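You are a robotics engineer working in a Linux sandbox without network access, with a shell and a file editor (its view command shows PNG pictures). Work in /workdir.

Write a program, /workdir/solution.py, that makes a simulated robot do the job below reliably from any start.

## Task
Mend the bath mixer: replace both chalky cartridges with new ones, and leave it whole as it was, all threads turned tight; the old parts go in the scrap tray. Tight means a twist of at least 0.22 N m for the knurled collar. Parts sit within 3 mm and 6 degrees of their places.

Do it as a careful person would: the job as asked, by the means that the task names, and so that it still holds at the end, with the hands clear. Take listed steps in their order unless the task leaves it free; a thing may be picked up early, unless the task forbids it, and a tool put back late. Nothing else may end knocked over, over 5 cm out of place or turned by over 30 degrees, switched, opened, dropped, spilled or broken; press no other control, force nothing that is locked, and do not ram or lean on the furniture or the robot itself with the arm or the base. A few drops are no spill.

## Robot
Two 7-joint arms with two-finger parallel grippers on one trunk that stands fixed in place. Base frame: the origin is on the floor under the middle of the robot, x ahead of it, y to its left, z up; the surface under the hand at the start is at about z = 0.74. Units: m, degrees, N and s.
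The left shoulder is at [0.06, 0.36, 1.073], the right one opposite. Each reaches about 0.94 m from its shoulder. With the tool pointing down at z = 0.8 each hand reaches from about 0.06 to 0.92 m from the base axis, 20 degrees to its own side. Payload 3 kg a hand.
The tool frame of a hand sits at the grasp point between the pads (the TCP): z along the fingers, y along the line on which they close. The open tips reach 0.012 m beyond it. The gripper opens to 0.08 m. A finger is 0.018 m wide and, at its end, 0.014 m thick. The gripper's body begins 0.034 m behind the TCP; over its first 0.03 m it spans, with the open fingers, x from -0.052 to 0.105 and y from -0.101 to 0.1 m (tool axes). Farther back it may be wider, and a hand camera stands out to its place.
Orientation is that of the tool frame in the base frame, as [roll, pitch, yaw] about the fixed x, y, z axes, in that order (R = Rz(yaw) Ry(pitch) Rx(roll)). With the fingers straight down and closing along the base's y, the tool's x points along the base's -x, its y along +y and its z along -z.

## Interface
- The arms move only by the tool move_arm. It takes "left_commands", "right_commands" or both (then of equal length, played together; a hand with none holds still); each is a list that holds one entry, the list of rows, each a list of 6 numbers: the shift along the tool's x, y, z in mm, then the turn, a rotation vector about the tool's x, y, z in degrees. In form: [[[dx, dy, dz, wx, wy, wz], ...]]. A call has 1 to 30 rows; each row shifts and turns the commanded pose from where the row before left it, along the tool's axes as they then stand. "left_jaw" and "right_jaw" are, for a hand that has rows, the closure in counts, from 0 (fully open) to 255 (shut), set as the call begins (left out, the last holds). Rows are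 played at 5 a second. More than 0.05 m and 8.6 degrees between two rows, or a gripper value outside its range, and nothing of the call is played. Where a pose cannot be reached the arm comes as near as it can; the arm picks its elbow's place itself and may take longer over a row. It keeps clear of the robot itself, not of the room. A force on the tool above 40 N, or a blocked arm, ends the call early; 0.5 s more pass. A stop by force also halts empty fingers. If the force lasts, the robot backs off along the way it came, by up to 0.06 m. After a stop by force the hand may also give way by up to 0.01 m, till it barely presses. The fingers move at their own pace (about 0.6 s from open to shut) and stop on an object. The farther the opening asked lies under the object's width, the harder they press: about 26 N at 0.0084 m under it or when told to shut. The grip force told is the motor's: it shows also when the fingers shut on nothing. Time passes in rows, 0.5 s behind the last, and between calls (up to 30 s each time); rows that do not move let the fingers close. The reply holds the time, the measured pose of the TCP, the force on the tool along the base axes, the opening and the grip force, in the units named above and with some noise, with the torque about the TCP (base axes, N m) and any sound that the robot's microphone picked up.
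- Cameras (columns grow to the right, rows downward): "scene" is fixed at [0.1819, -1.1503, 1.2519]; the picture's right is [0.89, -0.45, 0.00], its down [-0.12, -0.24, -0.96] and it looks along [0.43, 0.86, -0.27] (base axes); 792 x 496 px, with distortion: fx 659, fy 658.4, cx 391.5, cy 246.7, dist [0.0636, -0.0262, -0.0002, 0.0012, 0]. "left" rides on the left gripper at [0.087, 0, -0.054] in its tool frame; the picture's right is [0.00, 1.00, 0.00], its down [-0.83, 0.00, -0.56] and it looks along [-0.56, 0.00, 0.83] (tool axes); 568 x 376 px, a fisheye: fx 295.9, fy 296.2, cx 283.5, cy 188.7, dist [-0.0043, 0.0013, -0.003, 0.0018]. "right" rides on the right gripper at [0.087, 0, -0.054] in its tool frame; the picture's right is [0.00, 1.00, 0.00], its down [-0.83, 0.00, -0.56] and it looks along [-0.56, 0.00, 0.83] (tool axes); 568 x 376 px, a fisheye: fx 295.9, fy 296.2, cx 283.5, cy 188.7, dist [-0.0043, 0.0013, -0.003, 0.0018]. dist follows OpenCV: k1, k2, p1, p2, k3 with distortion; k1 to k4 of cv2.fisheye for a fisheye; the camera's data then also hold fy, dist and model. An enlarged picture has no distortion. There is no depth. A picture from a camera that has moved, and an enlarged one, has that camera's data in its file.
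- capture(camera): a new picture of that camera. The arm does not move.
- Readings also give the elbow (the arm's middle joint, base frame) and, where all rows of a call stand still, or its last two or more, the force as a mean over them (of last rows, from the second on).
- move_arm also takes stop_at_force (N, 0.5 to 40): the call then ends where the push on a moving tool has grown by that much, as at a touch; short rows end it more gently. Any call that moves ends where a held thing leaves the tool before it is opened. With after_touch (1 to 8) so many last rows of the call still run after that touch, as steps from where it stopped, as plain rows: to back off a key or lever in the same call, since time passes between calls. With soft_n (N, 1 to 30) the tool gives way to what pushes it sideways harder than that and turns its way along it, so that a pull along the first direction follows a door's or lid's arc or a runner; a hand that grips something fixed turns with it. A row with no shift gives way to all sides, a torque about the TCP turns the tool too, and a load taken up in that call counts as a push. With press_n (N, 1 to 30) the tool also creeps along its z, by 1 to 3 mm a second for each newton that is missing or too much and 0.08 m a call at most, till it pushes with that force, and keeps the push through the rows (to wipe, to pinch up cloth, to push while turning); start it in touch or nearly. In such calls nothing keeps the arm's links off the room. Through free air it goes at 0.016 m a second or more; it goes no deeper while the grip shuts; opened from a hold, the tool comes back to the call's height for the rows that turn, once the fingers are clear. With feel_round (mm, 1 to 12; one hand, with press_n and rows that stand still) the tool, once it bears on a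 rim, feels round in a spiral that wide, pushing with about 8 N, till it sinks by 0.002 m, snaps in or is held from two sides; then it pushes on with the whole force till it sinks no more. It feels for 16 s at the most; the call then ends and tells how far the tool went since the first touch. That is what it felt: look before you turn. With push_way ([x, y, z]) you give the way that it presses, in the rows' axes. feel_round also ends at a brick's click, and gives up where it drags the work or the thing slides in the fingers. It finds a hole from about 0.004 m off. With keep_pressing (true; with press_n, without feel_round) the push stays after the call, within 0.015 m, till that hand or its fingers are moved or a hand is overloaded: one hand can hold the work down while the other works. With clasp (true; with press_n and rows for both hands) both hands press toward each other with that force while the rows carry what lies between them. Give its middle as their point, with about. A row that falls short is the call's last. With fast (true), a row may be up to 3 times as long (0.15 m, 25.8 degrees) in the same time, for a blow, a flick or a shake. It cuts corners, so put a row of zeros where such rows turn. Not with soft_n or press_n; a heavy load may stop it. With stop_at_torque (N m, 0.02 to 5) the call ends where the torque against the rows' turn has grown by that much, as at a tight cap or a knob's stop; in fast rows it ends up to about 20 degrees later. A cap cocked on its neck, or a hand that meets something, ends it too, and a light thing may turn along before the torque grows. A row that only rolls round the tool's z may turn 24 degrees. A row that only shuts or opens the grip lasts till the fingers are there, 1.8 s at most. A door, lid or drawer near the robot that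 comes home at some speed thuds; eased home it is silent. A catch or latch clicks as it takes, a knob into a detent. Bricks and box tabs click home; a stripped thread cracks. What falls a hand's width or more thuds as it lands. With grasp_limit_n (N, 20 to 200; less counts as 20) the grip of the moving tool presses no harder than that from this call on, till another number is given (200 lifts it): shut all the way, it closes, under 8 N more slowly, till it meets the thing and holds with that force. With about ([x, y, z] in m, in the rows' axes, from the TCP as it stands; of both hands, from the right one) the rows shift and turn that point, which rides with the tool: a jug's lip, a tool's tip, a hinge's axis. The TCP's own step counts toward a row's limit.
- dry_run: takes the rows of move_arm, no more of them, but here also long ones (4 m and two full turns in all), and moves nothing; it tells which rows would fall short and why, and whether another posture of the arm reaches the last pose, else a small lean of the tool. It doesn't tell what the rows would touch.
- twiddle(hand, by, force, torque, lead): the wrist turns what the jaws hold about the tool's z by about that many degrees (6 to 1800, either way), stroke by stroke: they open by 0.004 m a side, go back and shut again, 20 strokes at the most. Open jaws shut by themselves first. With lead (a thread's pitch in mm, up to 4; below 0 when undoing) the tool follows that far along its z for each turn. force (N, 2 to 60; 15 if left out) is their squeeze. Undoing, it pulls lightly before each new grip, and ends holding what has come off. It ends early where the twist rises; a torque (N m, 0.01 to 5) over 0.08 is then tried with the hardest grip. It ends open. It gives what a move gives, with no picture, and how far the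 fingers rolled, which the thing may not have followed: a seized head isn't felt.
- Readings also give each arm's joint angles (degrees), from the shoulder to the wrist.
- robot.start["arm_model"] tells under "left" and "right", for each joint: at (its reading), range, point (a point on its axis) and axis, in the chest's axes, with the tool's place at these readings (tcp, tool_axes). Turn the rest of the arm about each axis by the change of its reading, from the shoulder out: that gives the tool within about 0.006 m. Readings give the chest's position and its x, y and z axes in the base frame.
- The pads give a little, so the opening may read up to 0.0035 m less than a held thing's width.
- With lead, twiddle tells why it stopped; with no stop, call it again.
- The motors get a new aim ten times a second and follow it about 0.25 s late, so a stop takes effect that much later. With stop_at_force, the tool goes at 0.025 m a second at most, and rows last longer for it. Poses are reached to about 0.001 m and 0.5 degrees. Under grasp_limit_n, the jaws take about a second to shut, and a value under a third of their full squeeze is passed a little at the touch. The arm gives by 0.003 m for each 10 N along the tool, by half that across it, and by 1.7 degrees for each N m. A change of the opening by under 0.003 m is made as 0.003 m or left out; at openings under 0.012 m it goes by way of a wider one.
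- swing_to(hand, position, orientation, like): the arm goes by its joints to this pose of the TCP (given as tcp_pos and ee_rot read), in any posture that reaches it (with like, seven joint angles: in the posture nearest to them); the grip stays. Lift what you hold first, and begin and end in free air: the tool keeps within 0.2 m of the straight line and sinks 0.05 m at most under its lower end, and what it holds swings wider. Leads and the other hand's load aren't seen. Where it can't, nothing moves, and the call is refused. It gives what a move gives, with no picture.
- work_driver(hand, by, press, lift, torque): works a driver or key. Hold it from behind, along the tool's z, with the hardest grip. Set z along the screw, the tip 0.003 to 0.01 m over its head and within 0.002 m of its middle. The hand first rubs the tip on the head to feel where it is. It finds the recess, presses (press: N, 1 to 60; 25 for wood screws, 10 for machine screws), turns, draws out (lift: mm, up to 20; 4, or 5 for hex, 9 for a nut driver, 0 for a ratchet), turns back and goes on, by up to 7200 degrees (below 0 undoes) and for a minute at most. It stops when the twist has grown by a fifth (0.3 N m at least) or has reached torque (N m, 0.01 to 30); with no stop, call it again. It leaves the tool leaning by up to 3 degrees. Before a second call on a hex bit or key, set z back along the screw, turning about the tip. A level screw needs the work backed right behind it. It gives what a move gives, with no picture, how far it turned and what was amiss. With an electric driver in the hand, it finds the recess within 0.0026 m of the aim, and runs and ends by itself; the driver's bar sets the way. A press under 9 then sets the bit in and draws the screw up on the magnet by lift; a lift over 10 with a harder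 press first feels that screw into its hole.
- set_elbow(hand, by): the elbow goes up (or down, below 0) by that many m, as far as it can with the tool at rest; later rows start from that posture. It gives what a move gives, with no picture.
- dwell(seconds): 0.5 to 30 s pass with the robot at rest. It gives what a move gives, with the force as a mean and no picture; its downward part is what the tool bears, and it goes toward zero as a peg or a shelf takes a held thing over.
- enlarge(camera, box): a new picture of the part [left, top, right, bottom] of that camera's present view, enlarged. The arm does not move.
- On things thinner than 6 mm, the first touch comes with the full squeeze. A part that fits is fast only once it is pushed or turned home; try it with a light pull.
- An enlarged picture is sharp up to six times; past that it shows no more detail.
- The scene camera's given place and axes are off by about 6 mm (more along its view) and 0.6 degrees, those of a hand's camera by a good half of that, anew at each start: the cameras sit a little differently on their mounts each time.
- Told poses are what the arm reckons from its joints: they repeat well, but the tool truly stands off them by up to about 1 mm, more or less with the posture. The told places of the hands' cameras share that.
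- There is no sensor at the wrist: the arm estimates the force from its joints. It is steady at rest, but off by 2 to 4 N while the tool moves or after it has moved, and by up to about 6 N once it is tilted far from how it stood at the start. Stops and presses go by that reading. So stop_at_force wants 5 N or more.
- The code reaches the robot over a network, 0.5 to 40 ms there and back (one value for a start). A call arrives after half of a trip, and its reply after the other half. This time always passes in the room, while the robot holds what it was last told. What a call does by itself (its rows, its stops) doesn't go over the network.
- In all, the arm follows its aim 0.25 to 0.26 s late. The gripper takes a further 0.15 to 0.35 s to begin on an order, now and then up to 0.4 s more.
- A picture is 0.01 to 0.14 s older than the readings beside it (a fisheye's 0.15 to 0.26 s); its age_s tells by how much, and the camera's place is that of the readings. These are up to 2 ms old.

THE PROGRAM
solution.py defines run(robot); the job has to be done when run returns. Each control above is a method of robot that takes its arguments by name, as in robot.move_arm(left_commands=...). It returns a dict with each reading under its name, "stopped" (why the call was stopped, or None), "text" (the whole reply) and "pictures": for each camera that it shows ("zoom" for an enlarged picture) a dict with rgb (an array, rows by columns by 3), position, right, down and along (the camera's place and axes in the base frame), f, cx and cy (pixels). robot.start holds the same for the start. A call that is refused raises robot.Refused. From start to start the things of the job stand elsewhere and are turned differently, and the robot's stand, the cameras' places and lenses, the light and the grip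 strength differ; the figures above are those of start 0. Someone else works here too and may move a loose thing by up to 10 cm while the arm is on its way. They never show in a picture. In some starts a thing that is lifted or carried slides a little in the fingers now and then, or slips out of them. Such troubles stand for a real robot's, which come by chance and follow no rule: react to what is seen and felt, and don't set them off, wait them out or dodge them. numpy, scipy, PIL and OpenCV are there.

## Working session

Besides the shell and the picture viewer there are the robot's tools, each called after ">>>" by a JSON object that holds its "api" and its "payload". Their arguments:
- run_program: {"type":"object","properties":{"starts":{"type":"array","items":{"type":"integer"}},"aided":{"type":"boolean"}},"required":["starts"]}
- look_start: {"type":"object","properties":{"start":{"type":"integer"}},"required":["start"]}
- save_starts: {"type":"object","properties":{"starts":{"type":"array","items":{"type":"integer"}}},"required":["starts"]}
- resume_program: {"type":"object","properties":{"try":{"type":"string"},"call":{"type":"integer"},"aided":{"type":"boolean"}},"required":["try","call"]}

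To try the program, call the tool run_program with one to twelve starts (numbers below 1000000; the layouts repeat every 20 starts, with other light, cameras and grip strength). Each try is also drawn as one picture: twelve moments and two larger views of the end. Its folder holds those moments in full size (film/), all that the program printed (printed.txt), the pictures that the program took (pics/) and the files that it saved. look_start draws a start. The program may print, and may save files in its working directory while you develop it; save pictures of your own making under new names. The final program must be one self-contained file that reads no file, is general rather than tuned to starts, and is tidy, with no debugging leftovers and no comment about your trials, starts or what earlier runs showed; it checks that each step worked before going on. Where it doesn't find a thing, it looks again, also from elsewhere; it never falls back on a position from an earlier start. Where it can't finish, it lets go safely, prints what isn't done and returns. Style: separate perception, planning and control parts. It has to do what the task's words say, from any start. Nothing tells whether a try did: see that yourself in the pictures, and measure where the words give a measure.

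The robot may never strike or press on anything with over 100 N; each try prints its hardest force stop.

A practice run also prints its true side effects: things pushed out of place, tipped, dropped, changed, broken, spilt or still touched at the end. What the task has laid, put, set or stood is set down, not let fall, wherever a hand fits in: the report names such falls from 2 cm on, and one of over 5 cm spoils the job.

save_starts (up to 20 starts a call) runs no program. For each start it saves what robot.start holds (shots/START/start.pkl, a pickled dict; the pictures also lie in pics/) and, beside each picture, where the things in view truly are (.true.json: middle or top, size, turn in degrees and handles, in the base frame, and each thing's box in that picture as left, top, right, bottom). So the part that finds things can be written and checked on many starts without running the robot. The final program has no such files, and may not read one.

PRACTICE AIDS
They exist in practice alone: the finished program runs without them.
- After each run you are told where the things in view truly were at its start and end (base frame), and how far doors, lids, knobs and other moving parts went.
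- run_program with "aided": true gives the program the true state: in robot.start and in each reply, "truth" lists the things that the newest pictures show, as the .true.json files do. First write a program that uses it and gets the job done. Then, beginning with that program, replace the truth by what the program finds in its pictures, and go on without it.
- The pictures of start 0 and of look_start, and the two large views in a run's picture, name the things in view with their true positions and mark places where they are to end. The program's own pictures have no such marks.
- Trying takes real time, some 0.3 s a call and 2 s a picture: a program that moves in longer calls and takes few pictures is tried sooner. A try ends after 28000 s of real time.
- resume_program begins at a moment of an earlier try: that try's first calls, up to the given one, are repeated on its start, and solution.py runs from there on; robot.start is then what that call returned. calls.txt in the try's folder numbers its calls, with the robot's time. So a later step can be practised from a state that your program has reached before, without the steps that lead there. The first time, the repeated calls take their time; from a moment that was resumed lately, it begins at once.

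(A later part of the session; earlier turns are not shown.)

View /workdir/tmp/scenes0.png

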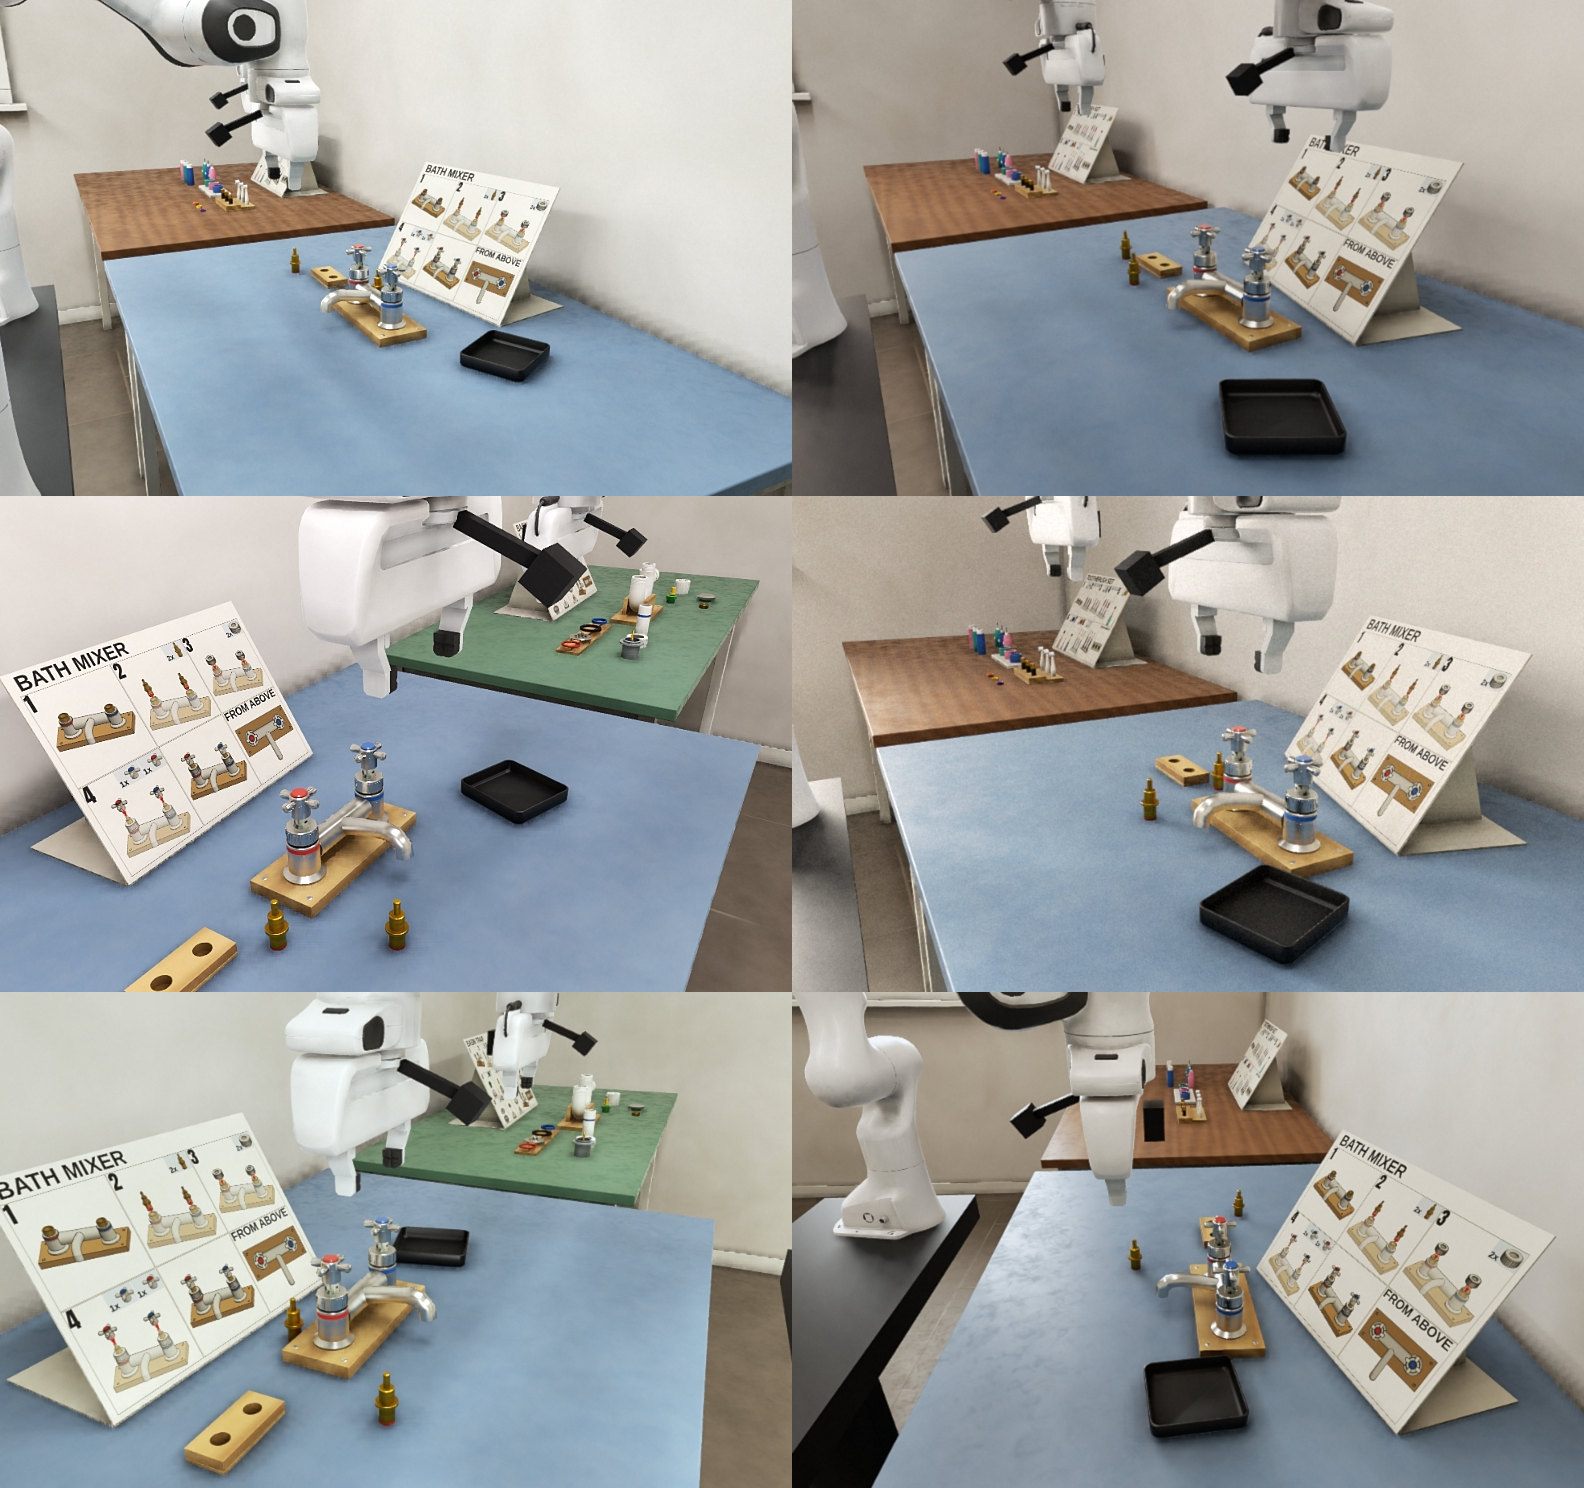

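View /workdir/tmp/scenes6.png

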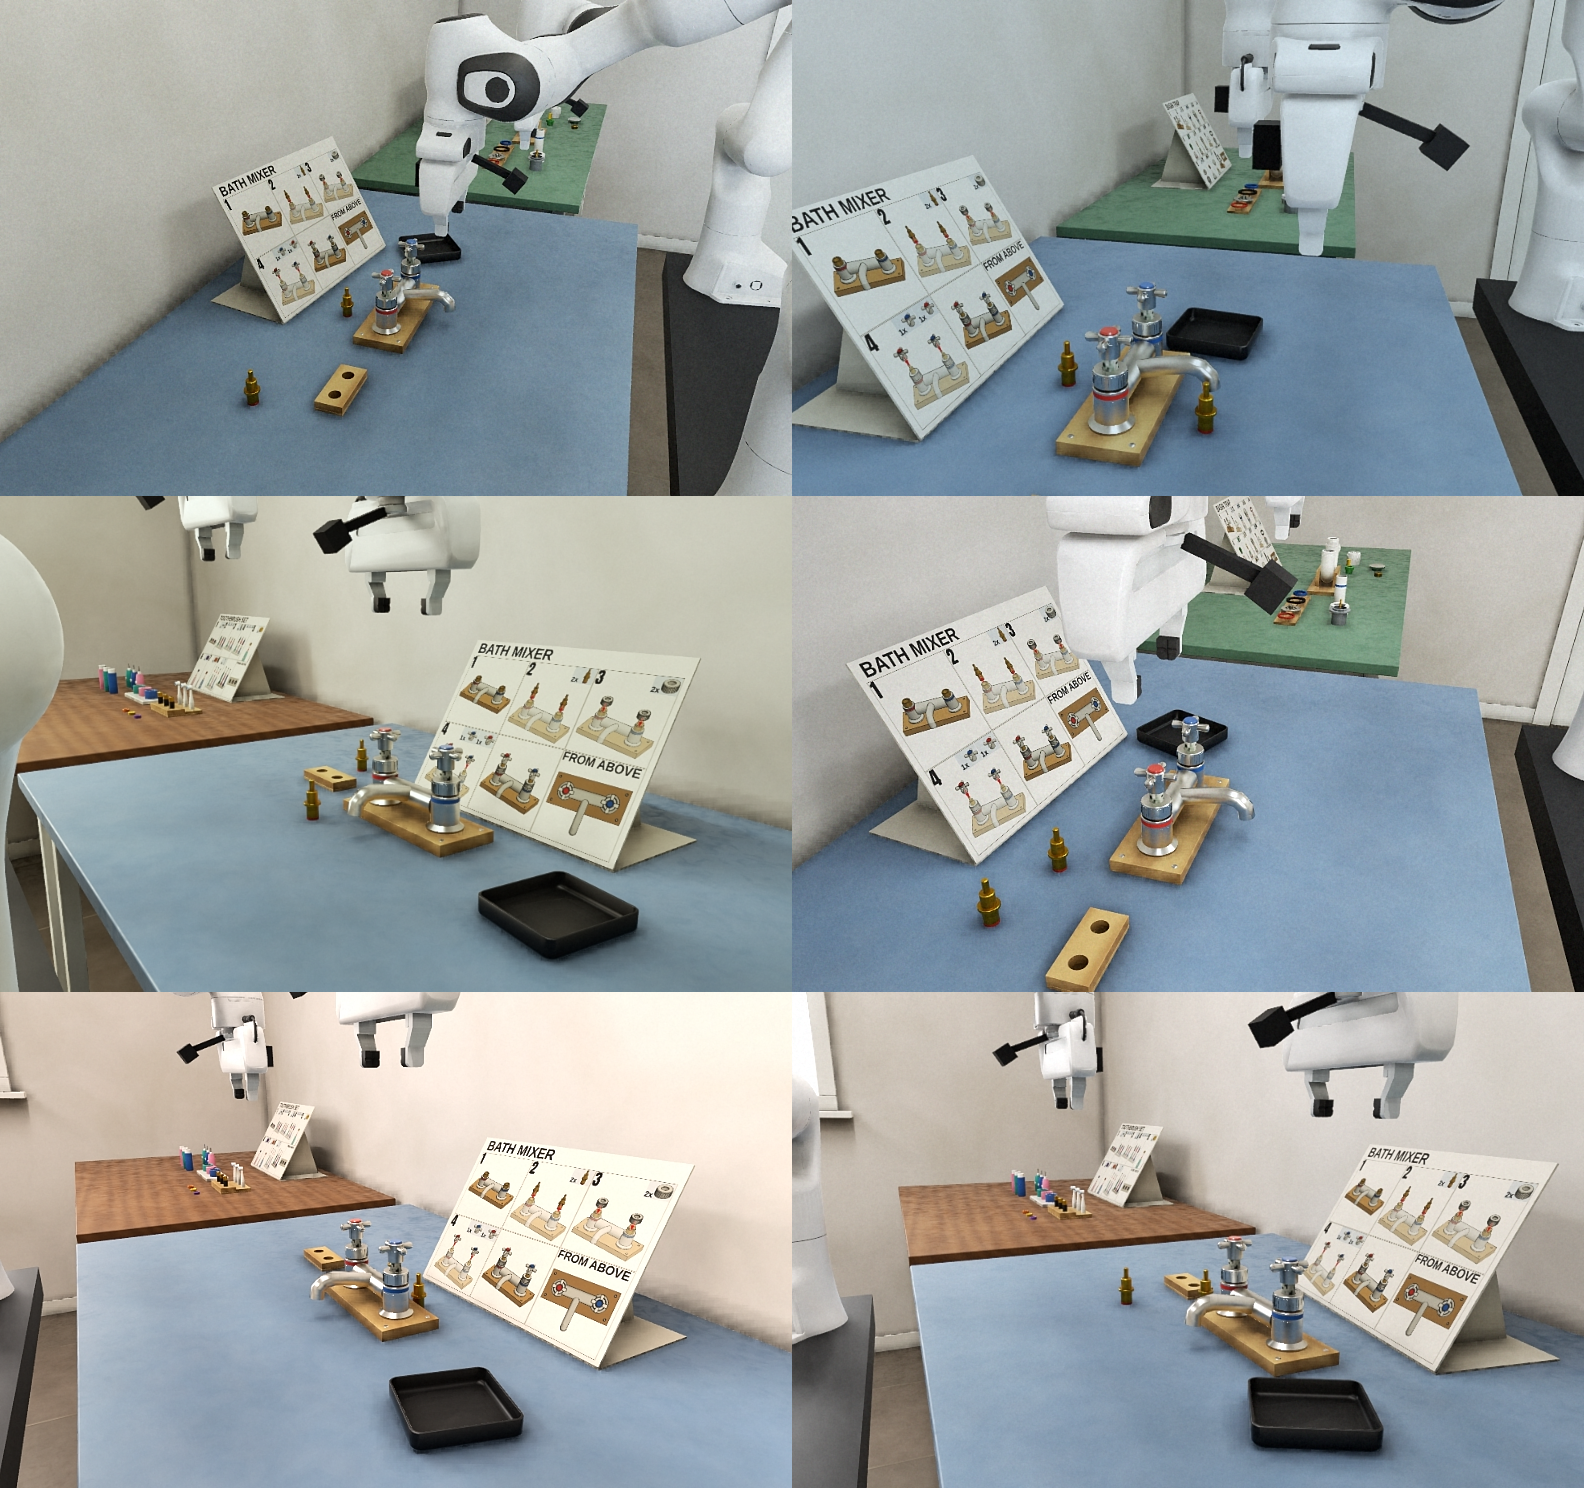

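View /workdir/tmp/scenes12.png

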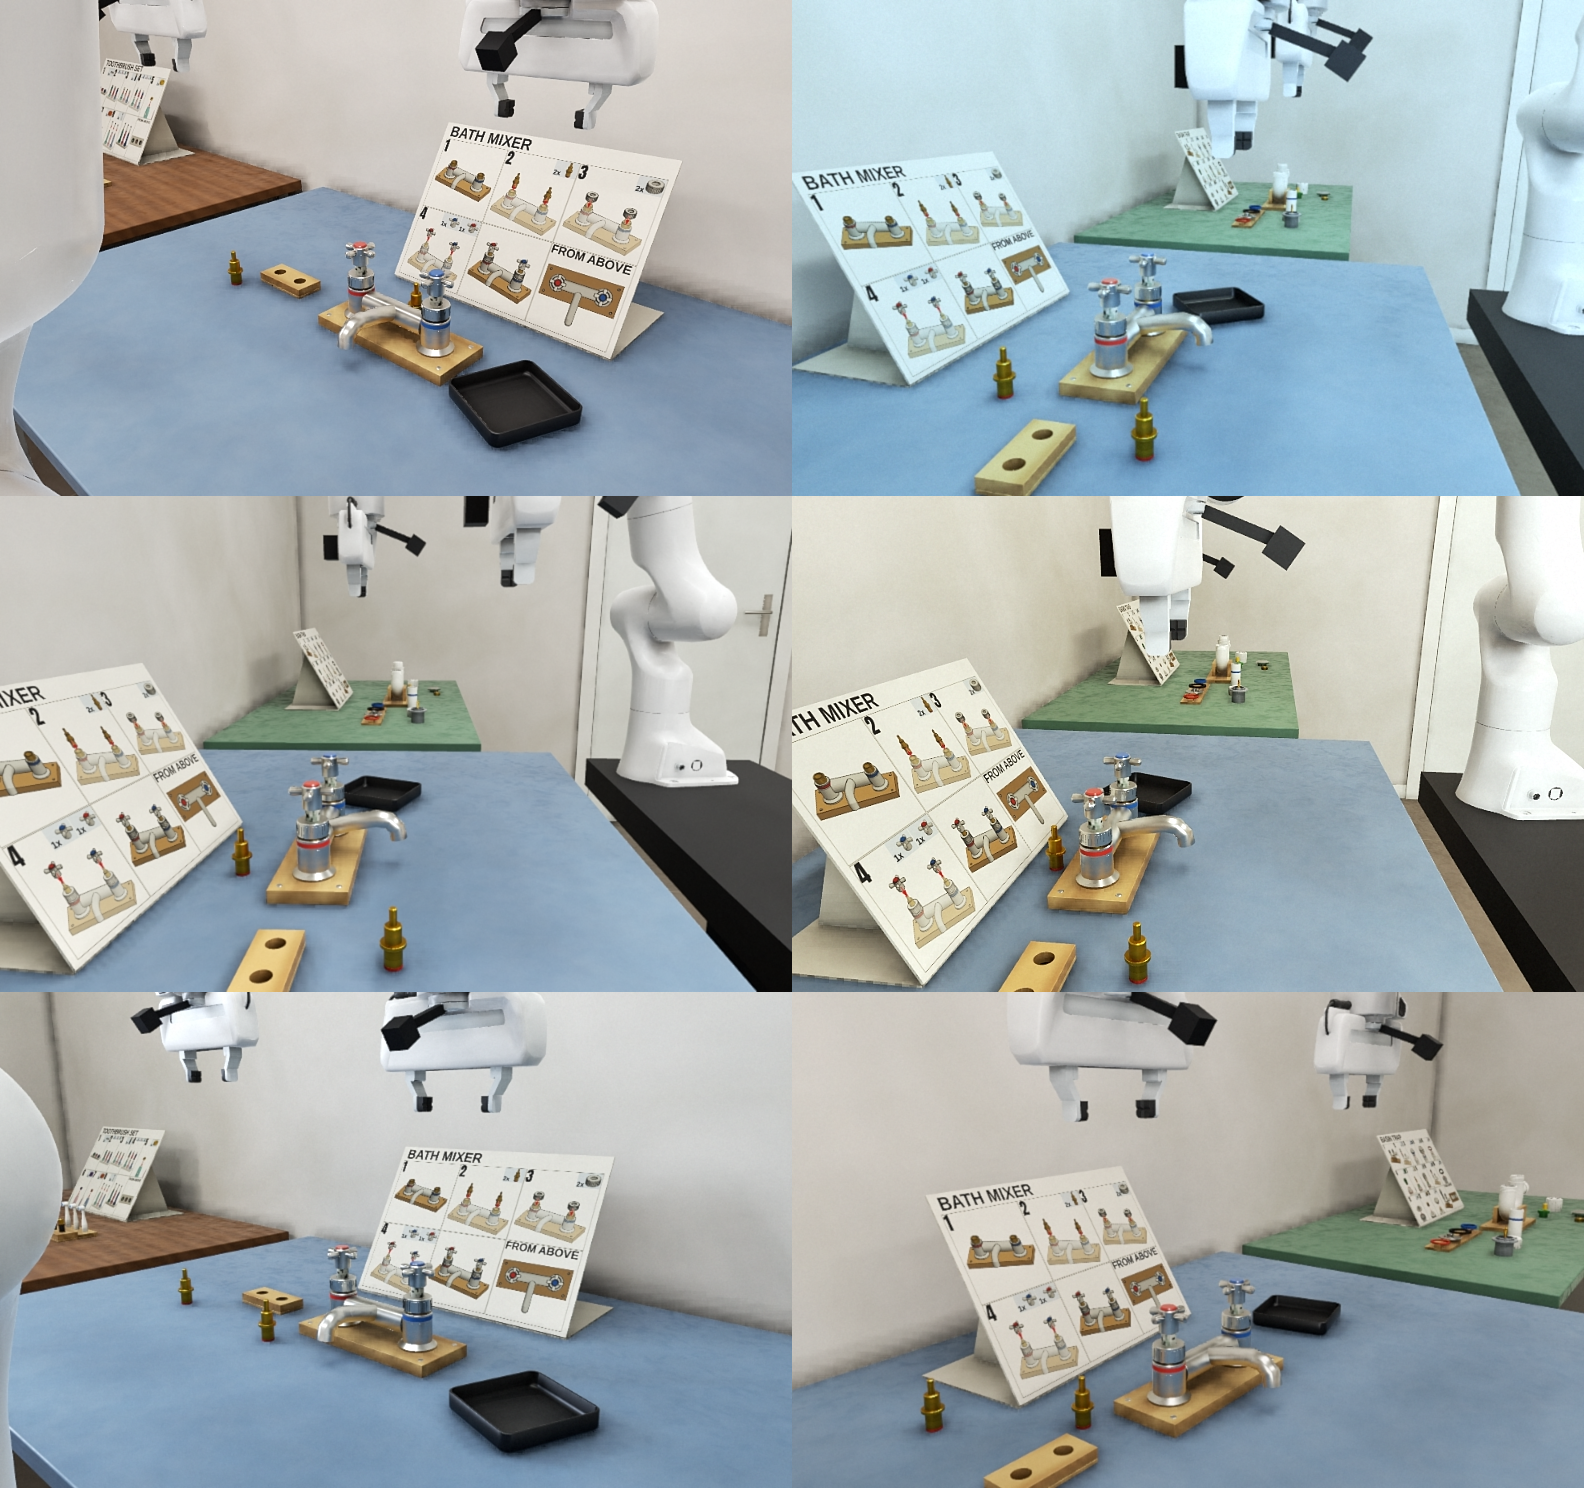

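```bash
cd /workdir; cat > solution.py <<'EOF'
import numpy as np
def run(robot):
    print(robot.start.keys())
    print(robot.start.get('truth'))
    print([a for a in dir(robot) if not a.startswith('_')])
    for box in ([0,100,330,400],[100,140,230,250],[170,110,290,220],[70,250,200,370],[260,270,400,400],[250,390,320,465],[330,235,420,330]):
        r=robot.enlarge(camera='scene',box=box)
        print(r['text'])
        print({k:(v.shape if k=='rgb' else v) for k,v in r['pictures']['zoom'].items()})
EOF
```

```text
(no output)
```

>>> {"api": "run_program", "payload": {"starts": [2], "aided": true}}

```text
start 2: the program ran to its end; ended at 0 s after 7 calls; force stops 0; side effects: none; picture: runs/002_start2/film.png
truly, at the start (base frame, m): brass cartridge middle [0.619, 0.128, 0.772], turned 16.0 degrees; hot tap handle middle [0.78, 0.095, 0.863], turned -90.0 degrees; brass cartridge middle [0.736, 0.2, 0.772], turned -11.0 degrees; cold tap handle middle [0.78, -0.055, 0.863], turned -90.0 degrees; knurled collar middle [0.78, 0.095, 0.821], turned -90.0 degrees; knurled collar middle [0.78, -0.055, 0.821], turned -90.0 degrees; chalky cartridge middle [0.78, 0.095, 0.832], turned -90.0 degrees; chalky cartridge middle [0.78, -0.055, 0.832], turned -90.0 degrees; scrap tray top [0.636, -0.25, 0.744], turned -109.0 degrees; scrap tray middle [0.636, -0.25, 0.752], turned -109.0 degrees
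truly, at the end (base frame, m): brass cartridge middle [0.619, 0.128, 0.772], turned 16.0 degrees; hot tap handle middle [0.78, 0.095, 0.863], turned -90.0 degrees; brass cartridge middle [0.736, 0.2, 0.772], turned -11.0 degrees; cold tap handle middle [0.78, -0.055, 0.863], turned -90.0 degrees; knurled collar middle [0.78, 0.095, 0.821], turned -90.0 degrees; knurled collar middle [0.78, -0.055, 0.821], turned -90.0 degrees; chalky cartridge middle [0.78, 0.095, 0.832], turned -90.0 degrees; chalky cartridge middle [0.78, -0.055, 0.832], turned -90.0 degrees; scrap tray top [0.636, -0.25, 0.744], turned -109.0 degrees; scrap tray middle [0.636, -0.25, 0.752], turned -109.0 degrees
', 'centre': [0.78, -0.055, 0.832], 'size': [0.027, 0.027, 0.064], 'yaw': -90.0, 'tilt': 0, 'foot_top_z': [0.8, 0.864]}, {'name': 'scrap tray', 'top': [0.636, -0.25, 0.744], 'size': [0.108, 0.118], 'yaw': -109.0}, {'name': 'scrap tray', 'centre': [0.636, -0.25, 0.752], 'size': [0.12, 0.13, 0.025], 'yaw': -109.0, 'tilt': 0, 'foot_top_z': [0.74, 0.765]}]
['Refused', 'start']
1.67 times; it has an f, cx and cy of its own
{'position': array([0.3022, 0.6216, 1.2893]), 'right': array([-0.8464, -0.5326,  0.    ]), 'down': array([-0.2354,  0.3741, -0.897 ]), 'along': array([ 0.4777, -0.7593, -0.442 ]), 'f': 1097.4, 'cx': 660.2, 'cy': 243.6, 'age_s': 0.108, 'rgb': (498, 792, 3)}
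4.55 times; it has an f, cx and cy of its own
{'position': array([0.3022, 0.6216, 1.2893]), 'right': array([-0.8464, -0.5326,  0.    ]), 'down': array([-0.2354,  0.3741, -0.897 ]), 'along': array([ 0.4777, -0.7593, -0.442 ]), 'f': 2997.3, 'cx': 1418.1, 'cy': 483.2, 'age_s': 0.081, 'rgb': (498, 792, 3)}
4.54 times; it has an f, cx and cy of its own
{'position': array([0.3022, 0.6216, 1.2893]), 'right': array([-0.8464, -0.5326,  0.    ]), 'down': array([-0.2354,  0.3741, -0.897 ]), 'along': array([ 0.4777, -0.7593, -0.442 ]), 'f': 2990.8, 'cx': 1125.2, 'cy': 618.6, 'age_s': 0.054, 'rgb': (498, 792, 3)}
4.17 times; it has an f, cx and cy of its own
{'position': array([0.3022, 0.6216, 1.2893]), 'right': array([-0.8464, -0.5326,  0.    ]), 'down': array([-0.2354,  0.3741, -0.897 ]), 'along': array([ 0.4777, -0.7593, -0.442 ]), 'f': 2750.4, 'cx': 1456.3, 'cy': -13.8, 'age_s': 0.094, 'rgb': (498, 792, 3)}
3.84 times; it has an f, cx and cy of its own
{'position': array([0.3022, 0.6216, 1.2893]), 'right': array([-0.8464, -0.5326,  0.    ]), 'down': array([-0.2354,  0.3741, -0.897 ]), 'along': array([ 0.4777, -0.7593, -0.442 ]), 'f': 2531.6, 'cx': 631.8, 'cy': -89.5, 'age_s': 0.067, 'rgb': (498, 792, 3)}
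6.71 times; it has an f, cx and cy of its own
{'position': array([0.3022, 0.6216, 1.2893]), 'right': array([-0.8464, -0.5326,  0.    ]), 'down': array([-0.2354,  0.3741, -0.897 ]), 'along': array([ 0.4777, -0.7593, -0.442 ]), 'f': 4420.2, 'cx': 1106.7, 'cy': -957.4, 'age_s': 0.097, 'rgb': (498, 792, 3)}
5.25 times; it has an f, cx and cy of its own
{'position': array([0.3022, 0.6216, 1.2893]), 'right': array([-0.8464, -0.5326,  0.    ]), 'down': array([-0.2354,  0.3741, -0.897 ]), 'along': array([ 0.4777, -0.7593, -0.442 ]), 'f': 3456.5, 'cx': 482.5, 'cy': 61.1, 'age_s': 0.07, 'rgb': (498, 792, 3)}
```

```bash
cd /workdir; ls -R runs/002_start2 | head -60; cat runs/002_start2/calls.txt; python3 -c "
from PIL import Image
import glob
fs=sorted(glob.glob('runs/002_start2/pics/*zoom*.png'))
print(fs)
im=Image.new('RGB',(792*2,498*3))
for i,f in enumerate(fs[1:7]):
    im.paste(Image.open(f),((i%2)*792,(i//2)*498))
im.save('tmp/a.png')
"
```

```text
runs/002_start2:
calls.txt
film
film.png
pics
printed.txt
solution.py

runs/002_start2/film:
00_0s.png
01_0s.png
02_0s.png
03_0s.png
04_0s.png
05_0s.png
06_0s.png
07_0s.png
08_0s.png
09_0s.png
10_0s.png
11_0s.png

runs/002_start2/pics:
000_left.json
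000_left.png
000_right.json
000_right.png
000_scene.json
000_scene.png
001_zoom.json
001_zoom.png
002_zoom.json
002_zoom.png
003_zoom.json
003_zoom.png
004_zoom.json
004_zoom.png
005_zoom.json
005_zoom.png
006_zoom.json
006_zoom.png
007_zoom.json
007_zoom.png
1 0.0 s enlarge
2 0.1 s enlarge
3 0.1 s enlarge
4 0.2 s enlarge
5 0.2 s enlarge
6 0.2 s enlarge
7 0.3 s enlarge
['runs/002_start2/pics/001_zoom.png', 'runs/002_start2/pics/002_zoom.png', 'runs/002_start2/pics/003_zoom.png', 'runs/002_start2/pics/004_zoom.png', 'runs/002_start2/pics/005_zoom.png', 'runs/002_start2/pics/006_zoom.png', 'runs/002_start2/pics/007_zoom.png']
```

View /workdir/tmp/a.png

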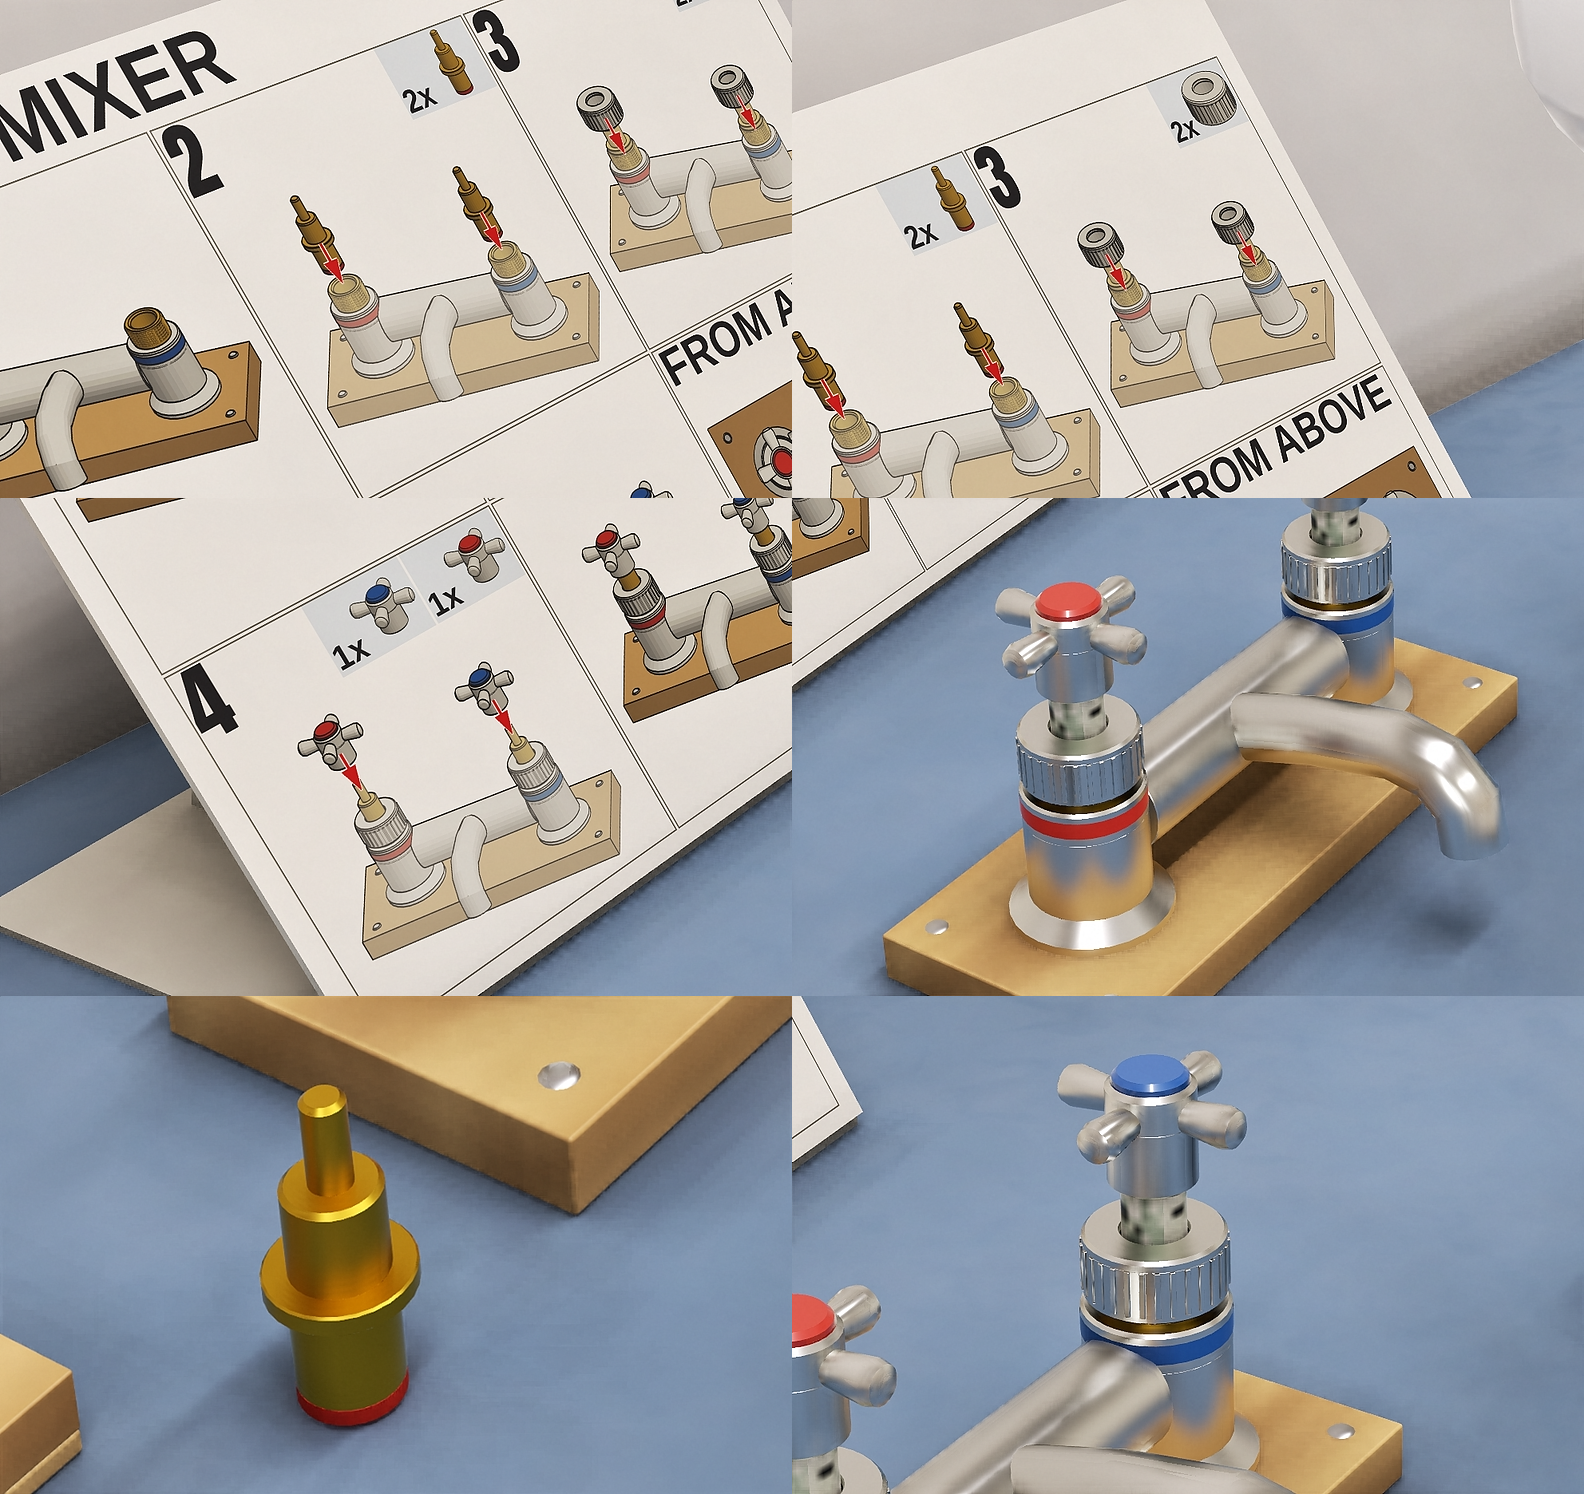

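```bash
mkdir -p /workdir/dev && cd /workdir/dev && cat > kin.py <<'EOF'
import numpy as np, pickle
from scipy.spatial.transform import Rotation as Rot
from scipy.optimize import least_squares
def fk(m,q):
    R=np.eye(3);t=np.zeros(3)
    for i in range(7):
        Ri=Rot.from_rotvec(np.array(m['axis'][i])*np.radians(q[i]-m['at'][i])).as_matrix()
        p=np.array(m['point'][i])
        t=t+R@(p-Ri@p);R=R@Ri
    return R@np.array(m['tcp'])+t+[0,0,1.073], R@np.array(m['tool_axes']).T
def ik(m,p,R,q0=None):
    lo,hi=np.array(m['range']).T
    def f(q):
        a,b=fk(m,q)
        return np.r_[(a-p)*1000,Rot.from_matrix(b@R.T).as_rotvec()*300,(q-m['at'])*1e-3]
    r=least_squares(f,m['at'] if q0 is None else q0,bounds=(lo,hi))
    return r.x,np.linalg.norm(r.fun[:6])
if __name__=='__main__':
    d=pickle.load(open('../shots/0/start.pkl','rb'))
    m=d['arm_model']['left']
    for z in (0.76,0.83,0.92,1.0):
      for r in (0.7,0.75,0.78,0.8,0.81,0.82,0.83,0.84,0.85):
        R=Rot.from_euler('xyz',[180,0,180],degrees=True).as_matrix()
        q,e=ik(m,np.array([0.06+r,0.36,z]),R)
        print(z,r,q.round(0),round(e,2))
EOF
python3 kin.py
```

```text
0.76 0.7 [-1. 52.  2. 88. -2. 41.  1.] 0.0
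0.76 0.75 [-1. 61.  2. 69. -2. 50.  1.] 0.0
0.76 0.78 [-1. 69.  2. 53. -2. 57.  1.] 0.0
0.76 0.8 [ 0. 84. -0. 27.  0. 69. -0.] 0.39
0.76 0.81 [ 0. 84. -0. 27.  0. 68. -0.] 8.74
0.76 0.82 [ 0. 84. -0. 27.  0. 68. -0.] 17.11
0.76 0.83 [ 0. 84. -0. 27.  0. 67. -0.] 25.5
0.76 0.84 [ 0. 84. -0. 27.  0. 66. -0.] 33.91
0.76 0.85 [ 0. 84. -0. 27.  0. 65. -0.] 42.35
0.83 0.7 [-1. 44.  1. 90. -1. 46.  1.] 0.0
0.83 0.75 [-1. 53.  1. 73. -1. 54.  1.] 0.0
0.83 0.78 [-1. 61.  2. 58. -2. 61.  1.] 0.0
0.83 0.8 [-1. 70.  2. 42. -2. 68.  0.] 0.0
0.83 0.81 [ 0. 78. -0. 27.  0. 75. -0.] 2.91
0.83 0.82 [ 0. 78. -0. 27.  0. 74. -0.] 11.21
0.83 0.83 [ 0. 78. -0. 27.  0. 73. -0.] 19.53
0.83 0.84 [ 0. 79. -0. 27.  0. 72. -0.] 27.87
0.83 0.85 [ 0. 79. -0. 27.  0. 71. -0.] 36.24
0.92 0.7 [-1. 36.  1. 90. -1. 55.  0.] 0.0
0.92 0.75 [-1. 46.  1. 72. -1. 62.  0.] 0.0
0.92 0.78 [-1. 54.  1. 57. -1. 68.  1.] 0.0
0.92 0.8 [-1. 63.  2. 41. -1. 76.  0.] 0.0
0.92 0.81 [ 0. 71. -0. 27.  0. 82. -0.] 3.78
0.92 0.82 [ 0. 71. -0. 27.  0. 81. -0.] 11.93
0.92 0.83 [ 0. 71. -0. 27.  0. 80. -0.] 20.1
0.92 0.84 [ 0. 72. -0. 27.  0. 79. -0.] 28.29
0.92 0.85 [ 0. 72. -0. 27.  0. 78. -0.] 36.5
1.0 0.7 [-0. 30.  0. 86. -0. 64.  0.] 0.0
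1.0 0.75 [-1. 42.  1. 67. -1. 71.  0.] 0.0
1.0 0.78 [-1. 52.  1. 50. -1. 78.  0.] 0.0
1.0 0.8 [ 0. 65. -0. 27.  0. 88. -0.] 4.13
1.0 0.81 [ 0. 65. -0. 27.  0. 87. -0.] 12.07
1.0 0.82 [ 0. 65. -0. 27.  0. 86. -0.] 20.04
1.0 0.83 [ 0. 65. -0. 27.  0. 85. -0.] 28.02
1.0 0.84 [ 0. 66. -0. 27.  0. 84. -0.] 36.02
1.0 0.85 [ 0. 66. -0. 27.  0. 83. -0.] 44.04
```

```bash
cd /workdir && cat > dev/lib0.py <<'EOF'
import numpy as np, time
from scipy.spatial.transform import Rotation as Rot
def rpy(a): return Rot.from_euler('xyz',a,degrees=True).as_matrix()
def down(yaw=0,tilt=0,side=0):
    # yaw 0: camera toward the robot.  tilt>0: fingers lean away from the camera side
    return Rot.from_euler('z',yaw,degrees=True).as_matrix()@rpy([180,0,180])@Rot.from_euler('yx',[-tilt,side],degrees=True).as_matrix()
class Arm:
    def __init__(s,robot,side):
        s.r=robot;s.side=side;s.read(robot.start);s.cp=s.p.copy();s.cR=s.R.copy()
    def read(s,rep):
        s.rep=rep;s.p=np.array(rep[s.side+'_tcp_pos']);s.R=rpy(rep[s.side+'_ee_rot'])
        s.F=np.array(rep[s.side+'_ft_force']);s.T=np.array(rep[s.side+'_wrist_torque']);s.w=rep[s.side+'_gripper_width']
    def sync(s): s.cp=s.p.copy();s.cR=s.R.copy()
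    def show(s,tag=''):
        r=s.rep
        extra=[l for l in r['text'].split('\n') if not l.startswith(('left_','right_','chest','t:'))]
        print(tag,'t',r['t'],'p',s.p,'err',((s.p-s.cp)*1000).round(1),'rot',r[s.side+'_ee_rot'],'F',s.F,'T',s.T,'w',s.w,'g',r[s.side+'_gripper_force'],'q',r[s.side+'_joint angles'],'stop',r['stopped'],extra,list(r.get('pictures',{})))
    def rows(s,rows,jaw=None,tag='',**kw):
        kw[s.side+'_commands']=[[list(map(float,r)) for r in rows]]
        if jaw is not None: kw[s.side+'_jaw']=int(jaw)
        t=time.time()
        rep=s.r.move_arm(**kw);s.read(rep)
        for r in rows:
            s.cp=s.cp+s.cR@np.array(r[:3])/1000;s.cR=s.cR@Rot.from_rotvec(r[3:],degrees=True).as_matrix()
        s.show(tag+' (%.1fs)'%(time.time()-t))
        if rep['stopped']: s.sync()
        return rep
    def go(s,p,R=None,step=0.04,jaw=None,tag='',hold=0,**kw):
        R=s.cR if R is None else R
        p=np.array(p,float)
        w=Rot.from_matrix(s.cR.T@R).as_rotvec(degrees=True)
        n=int(max(1,np.ceil(np.linalg.norm(p-s.cp)/step),np.ceil(np.linalg.norm(w)/8.4)))
        rows=[];Rc=s.cR.copy();d=(p-s.cp)/n
        for i in range(n):
            rows.append(list(Rc.T@d*1000)+list(w/n));Rc=Rc@Rot.from_rotvec(w/n,degrees=True).as_matrix()
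        rows+=[[0]*6]*hold
        for i in range(0,len(rows),30):
            rep=s.rows(rows[i:i+30],jaw,tag,**kw)
            if rep['stopped']: break
        return rep
    def jaw(s,j,n=4,**kw): return s.rows([[0]*6]*n,j,'jaw',**kw)
    def look(s,zoom=None):
        rep=s.r.capture(camera=s.side) if zoom is None else s.r.enlarge(camera=s.side,box=zoom)
        return rep
def truth(rep,name):
    return [t for t in rep.get('truth',[]) if t['name']==name]
EOF
cat > /tmp/x.py <<'EOF'
def run(robot):
    L=Arm(robot,'left');R=Arm(robot,'right')
    h=np.array([0.68,0.045,0])
    R.go([0.45,-0.35,1.05],down(0))
    L.go(h+[0,0,0.98],down(0),tag='above')
    print(L.rep.keys())
    L.look()
    L.go(h+[0,0,0.90],tag='near')
    L.look();L.look([184,130,384,330])
    L.go(h+[0,0,0.90],down(45),tag='near45')
    L.look()
    L.go(h+[0,0,0.866],down(45),tag='at',step=0.01,stop_at_force=8)
    L.look()
    L.jaw(255,6)
    L.look()
    for i in range(8):
        L.go(L.cp+[0,0,0.002],tag='pull',hold=2)
    L.go(L.cp+[0,0,0.03],tag='lift',step=0.01)
    L.look()
    print(truth(robot.capture(camera='scene'),'hot tap handle'))
EOF
cat dev/lib0.py /tmp/x.py > solution.py
```

```text
(no output)
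```

>>> {"api": "run_program", "payload": {"starts": [3], "aided": true}}

```text
start 3: the program ran to its end; ended at 21 s after 23 calls; force stops 0; side effects: mixer handle hot is still touched; picture: runs/003_start3/film.png
truly, at the start (base frame, m): brass cartridge middle [0.714, 0.154, 0.772], turned 75.0 degrees; hot tap handle middle [0.68, 0.045, 0.863], turned -90.0 degrees; brass cartridge middle [0.559, 0.096, 0.772], turned -28.0 degrees; cold tap handle middle [0.68, -0.105, 0.863], turned -90.0 degrees; knurled collar middle [0.68, 0.045, 0.821], turned -90.0 degrees; knurled collar middle [0.68, -0.105, 0.821], turned -90.0 degrees; chalky cartridge middle [0.68, 0.045, 0.832], turned -90.0 degrees; chalky cartridge middle [0.68, -0.105, 0.832], turned -90.0 degrees; scrap tray top [0.563, -0.213, 0.744], turned -70.0 degrees; scrap tray middle [0.563, -0.213, 0.752], turned -70.0 degrees; spares block middle [0.69, 0.24, 0.749], turned -90.0 degrees
truly, at the end (base frame, m): brass cartridge middle [0.714, 0.154, 0.772], turned 75.0 degrees; hot tap handle middle [0.681, 0.045, 0.909], turned -90.0 degrees; brass cartridge middle [0.559, 0.096, 0.772], turned -28.0 degrees; cold tap handle middle [0.68, -0.105, 0.863], turned -90.0 degrees; knurled collar middle [0.68, 0.045, 0.821], turned -90.0 degrees; knurled collar middle [0.68, -0.105, 0.821], turned -90.0 degrees; chalky cartridge middle [0.68, 0.045, 0.832], turned -90.0 degrees; chalky cartridge middle [0.68, -0.105, 0.832], turned -90.0 degrees; scrap tray top [0.563, -0.213, 0.744], turned -70.0 degrees; spares block middle [0.69, 0.24, 0.749], turned -90.0 degrees; leaflet middle [0.947, 0.011, 0.873], turned -106.0 degrees; scrap tray middle [0.563, -0.213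, 0.752], turned -70.0 degrees
  2.3 -0.7] T [-0.4   0.    0.09] w 0.0304 g 33.4 q [24.7, 39.4, 2.6, 91.8, -1.9, 48.7, 72.8] stop None ["left joints allow a turn about the tool's z of: [310.0, -70.0]"] []
pull (1.1s) t 12.7 p [0.6809 0.0454 0.87  ] err [ 0.9  0.4 -0. ] rot [-179.9, -0.1, -135.1] F [-0.5  1.6  1.4] T [-0.37 -0.03  0.03] w 0.0304 g 32.8 q [24.7, 39.2, 2.6, 91.8, -1.9, 49.0, 72.8] stop None ["left joints allow a turn about the tool's z of: [310.0, -70.0]"] []
pull (0.7s) t 13.8 p [0.681  0.0455 0.8721] err [1.  0.5 0.1] rot [-179.9, -0.1, -135.1] F [-0.5  1.5  1.2] T [-0.36 -0.05  0.05] w 0.0304 g 32.7 q [24.7, 39.0, 2.6, 91.8, -1.9, 49.2, 72.8] stop None ["left joints allow a turn about the tool's z of: [310.0, -70.0]"] []
pull (0.7s) t 14.9 p [0.681  0.0456 0.8739] err [ 1.   0.6 -0.1] rot [-179.9, -0.1, -135.1] F [-0.6  2.5  0.9] T [-0.43 -0.03  0.08] w 0.0304 g 33.3 q [24.7, 38.8, 2.6, 91.8, -1.9, 49.3, 72.8] stop None ["left joints allow a turn about the tool's z of: [310.0, -70.0]"] []
pull (0.7s) t 16.0 p [0.681  0.0456 0.8754] err [ 1.   0.6 -0.6] rot [-179.9, -0.1, -135.1] F [-1.2  2.5  1.4] T [-0.41 -0.07  0.1 ] w 0.0304 g 33.3 q [24.7, 38.7, 2.6, 91.8, -1.9, 49.5, 72.8] stop None ["left joints allow a turn about the tool's z of: [310.0, -70.0]"] []
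pull (0.7s) t 17.1 p [0.6808 0.0455 0.8774] err [ 0.8  0.5 -0.6] rot [-179.9, -0.1, -135.1] F [-1.   2.2  0.9] T [-0.35 -0.06  0.12] w 0.0304 g 32.5 q [24.7, 38.5, 2.6, 91.8, -1.9, 49.7, 72.8] stop None ["left joints allow a turn about the tool's z of: [310.0, -70.0]"] []
pull (1.2s) t 18.3 p [0.6805 0.0451 0.88  ] err [ 0.5  0.1 -0. ] rot [-179.8, -0.1, -135.1] F [-0.3  0.7  0.4] T [-0.17 -0.01  0.17] w 0.0304 g 32.8 q [24.7, 38.2, 2.6, 91.8, -1.9, 49.9, 72.8] stop None ["left joints allow a turn about the tool's z of: [310.0, -70.0]"] []
pull (0.8s) t 19.4 p [0.6807 0.0453 0.8818] err [ 0.7  0.3 -0.2] rot [-179.8, -0.1, -135.1] F [ 0.1  1.6 -0.7] T [-0.24 -0.05  0.19] w 0.0304 g 33.5 q [24.7, 38.1, 2.6, 91.8, -1.9, 50.1, 72.8] stop None ["left joints allow a turn about the tool's z of: [310.0, -70.0]"] []
lift (0.9s) t 20.7 p [0.6808 0.0453 0.9121] err [0.8 0.3 0.1] rot [-179.9, -0.1, -135.1] F [ 0.3  1.8 -0.7] T [-0.32 -0.13  0.12] w 0.0304 g 33.2 q [24.7, 35.5, 2.6, 91.2, -1.7, 53.2, 72.7] stop None ["left joints allow a turn about the tool's z of: [310.0, -50.0]"] []
[{'name': 'hot tap handle', 'centre': [0.681, 0.045, 0.909], 'size': [0.057, 0.057, 0.033], 'yaw': -90.0, 'tilt': 2, 'foot_top_z': [0.891, 0.928]}]
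```

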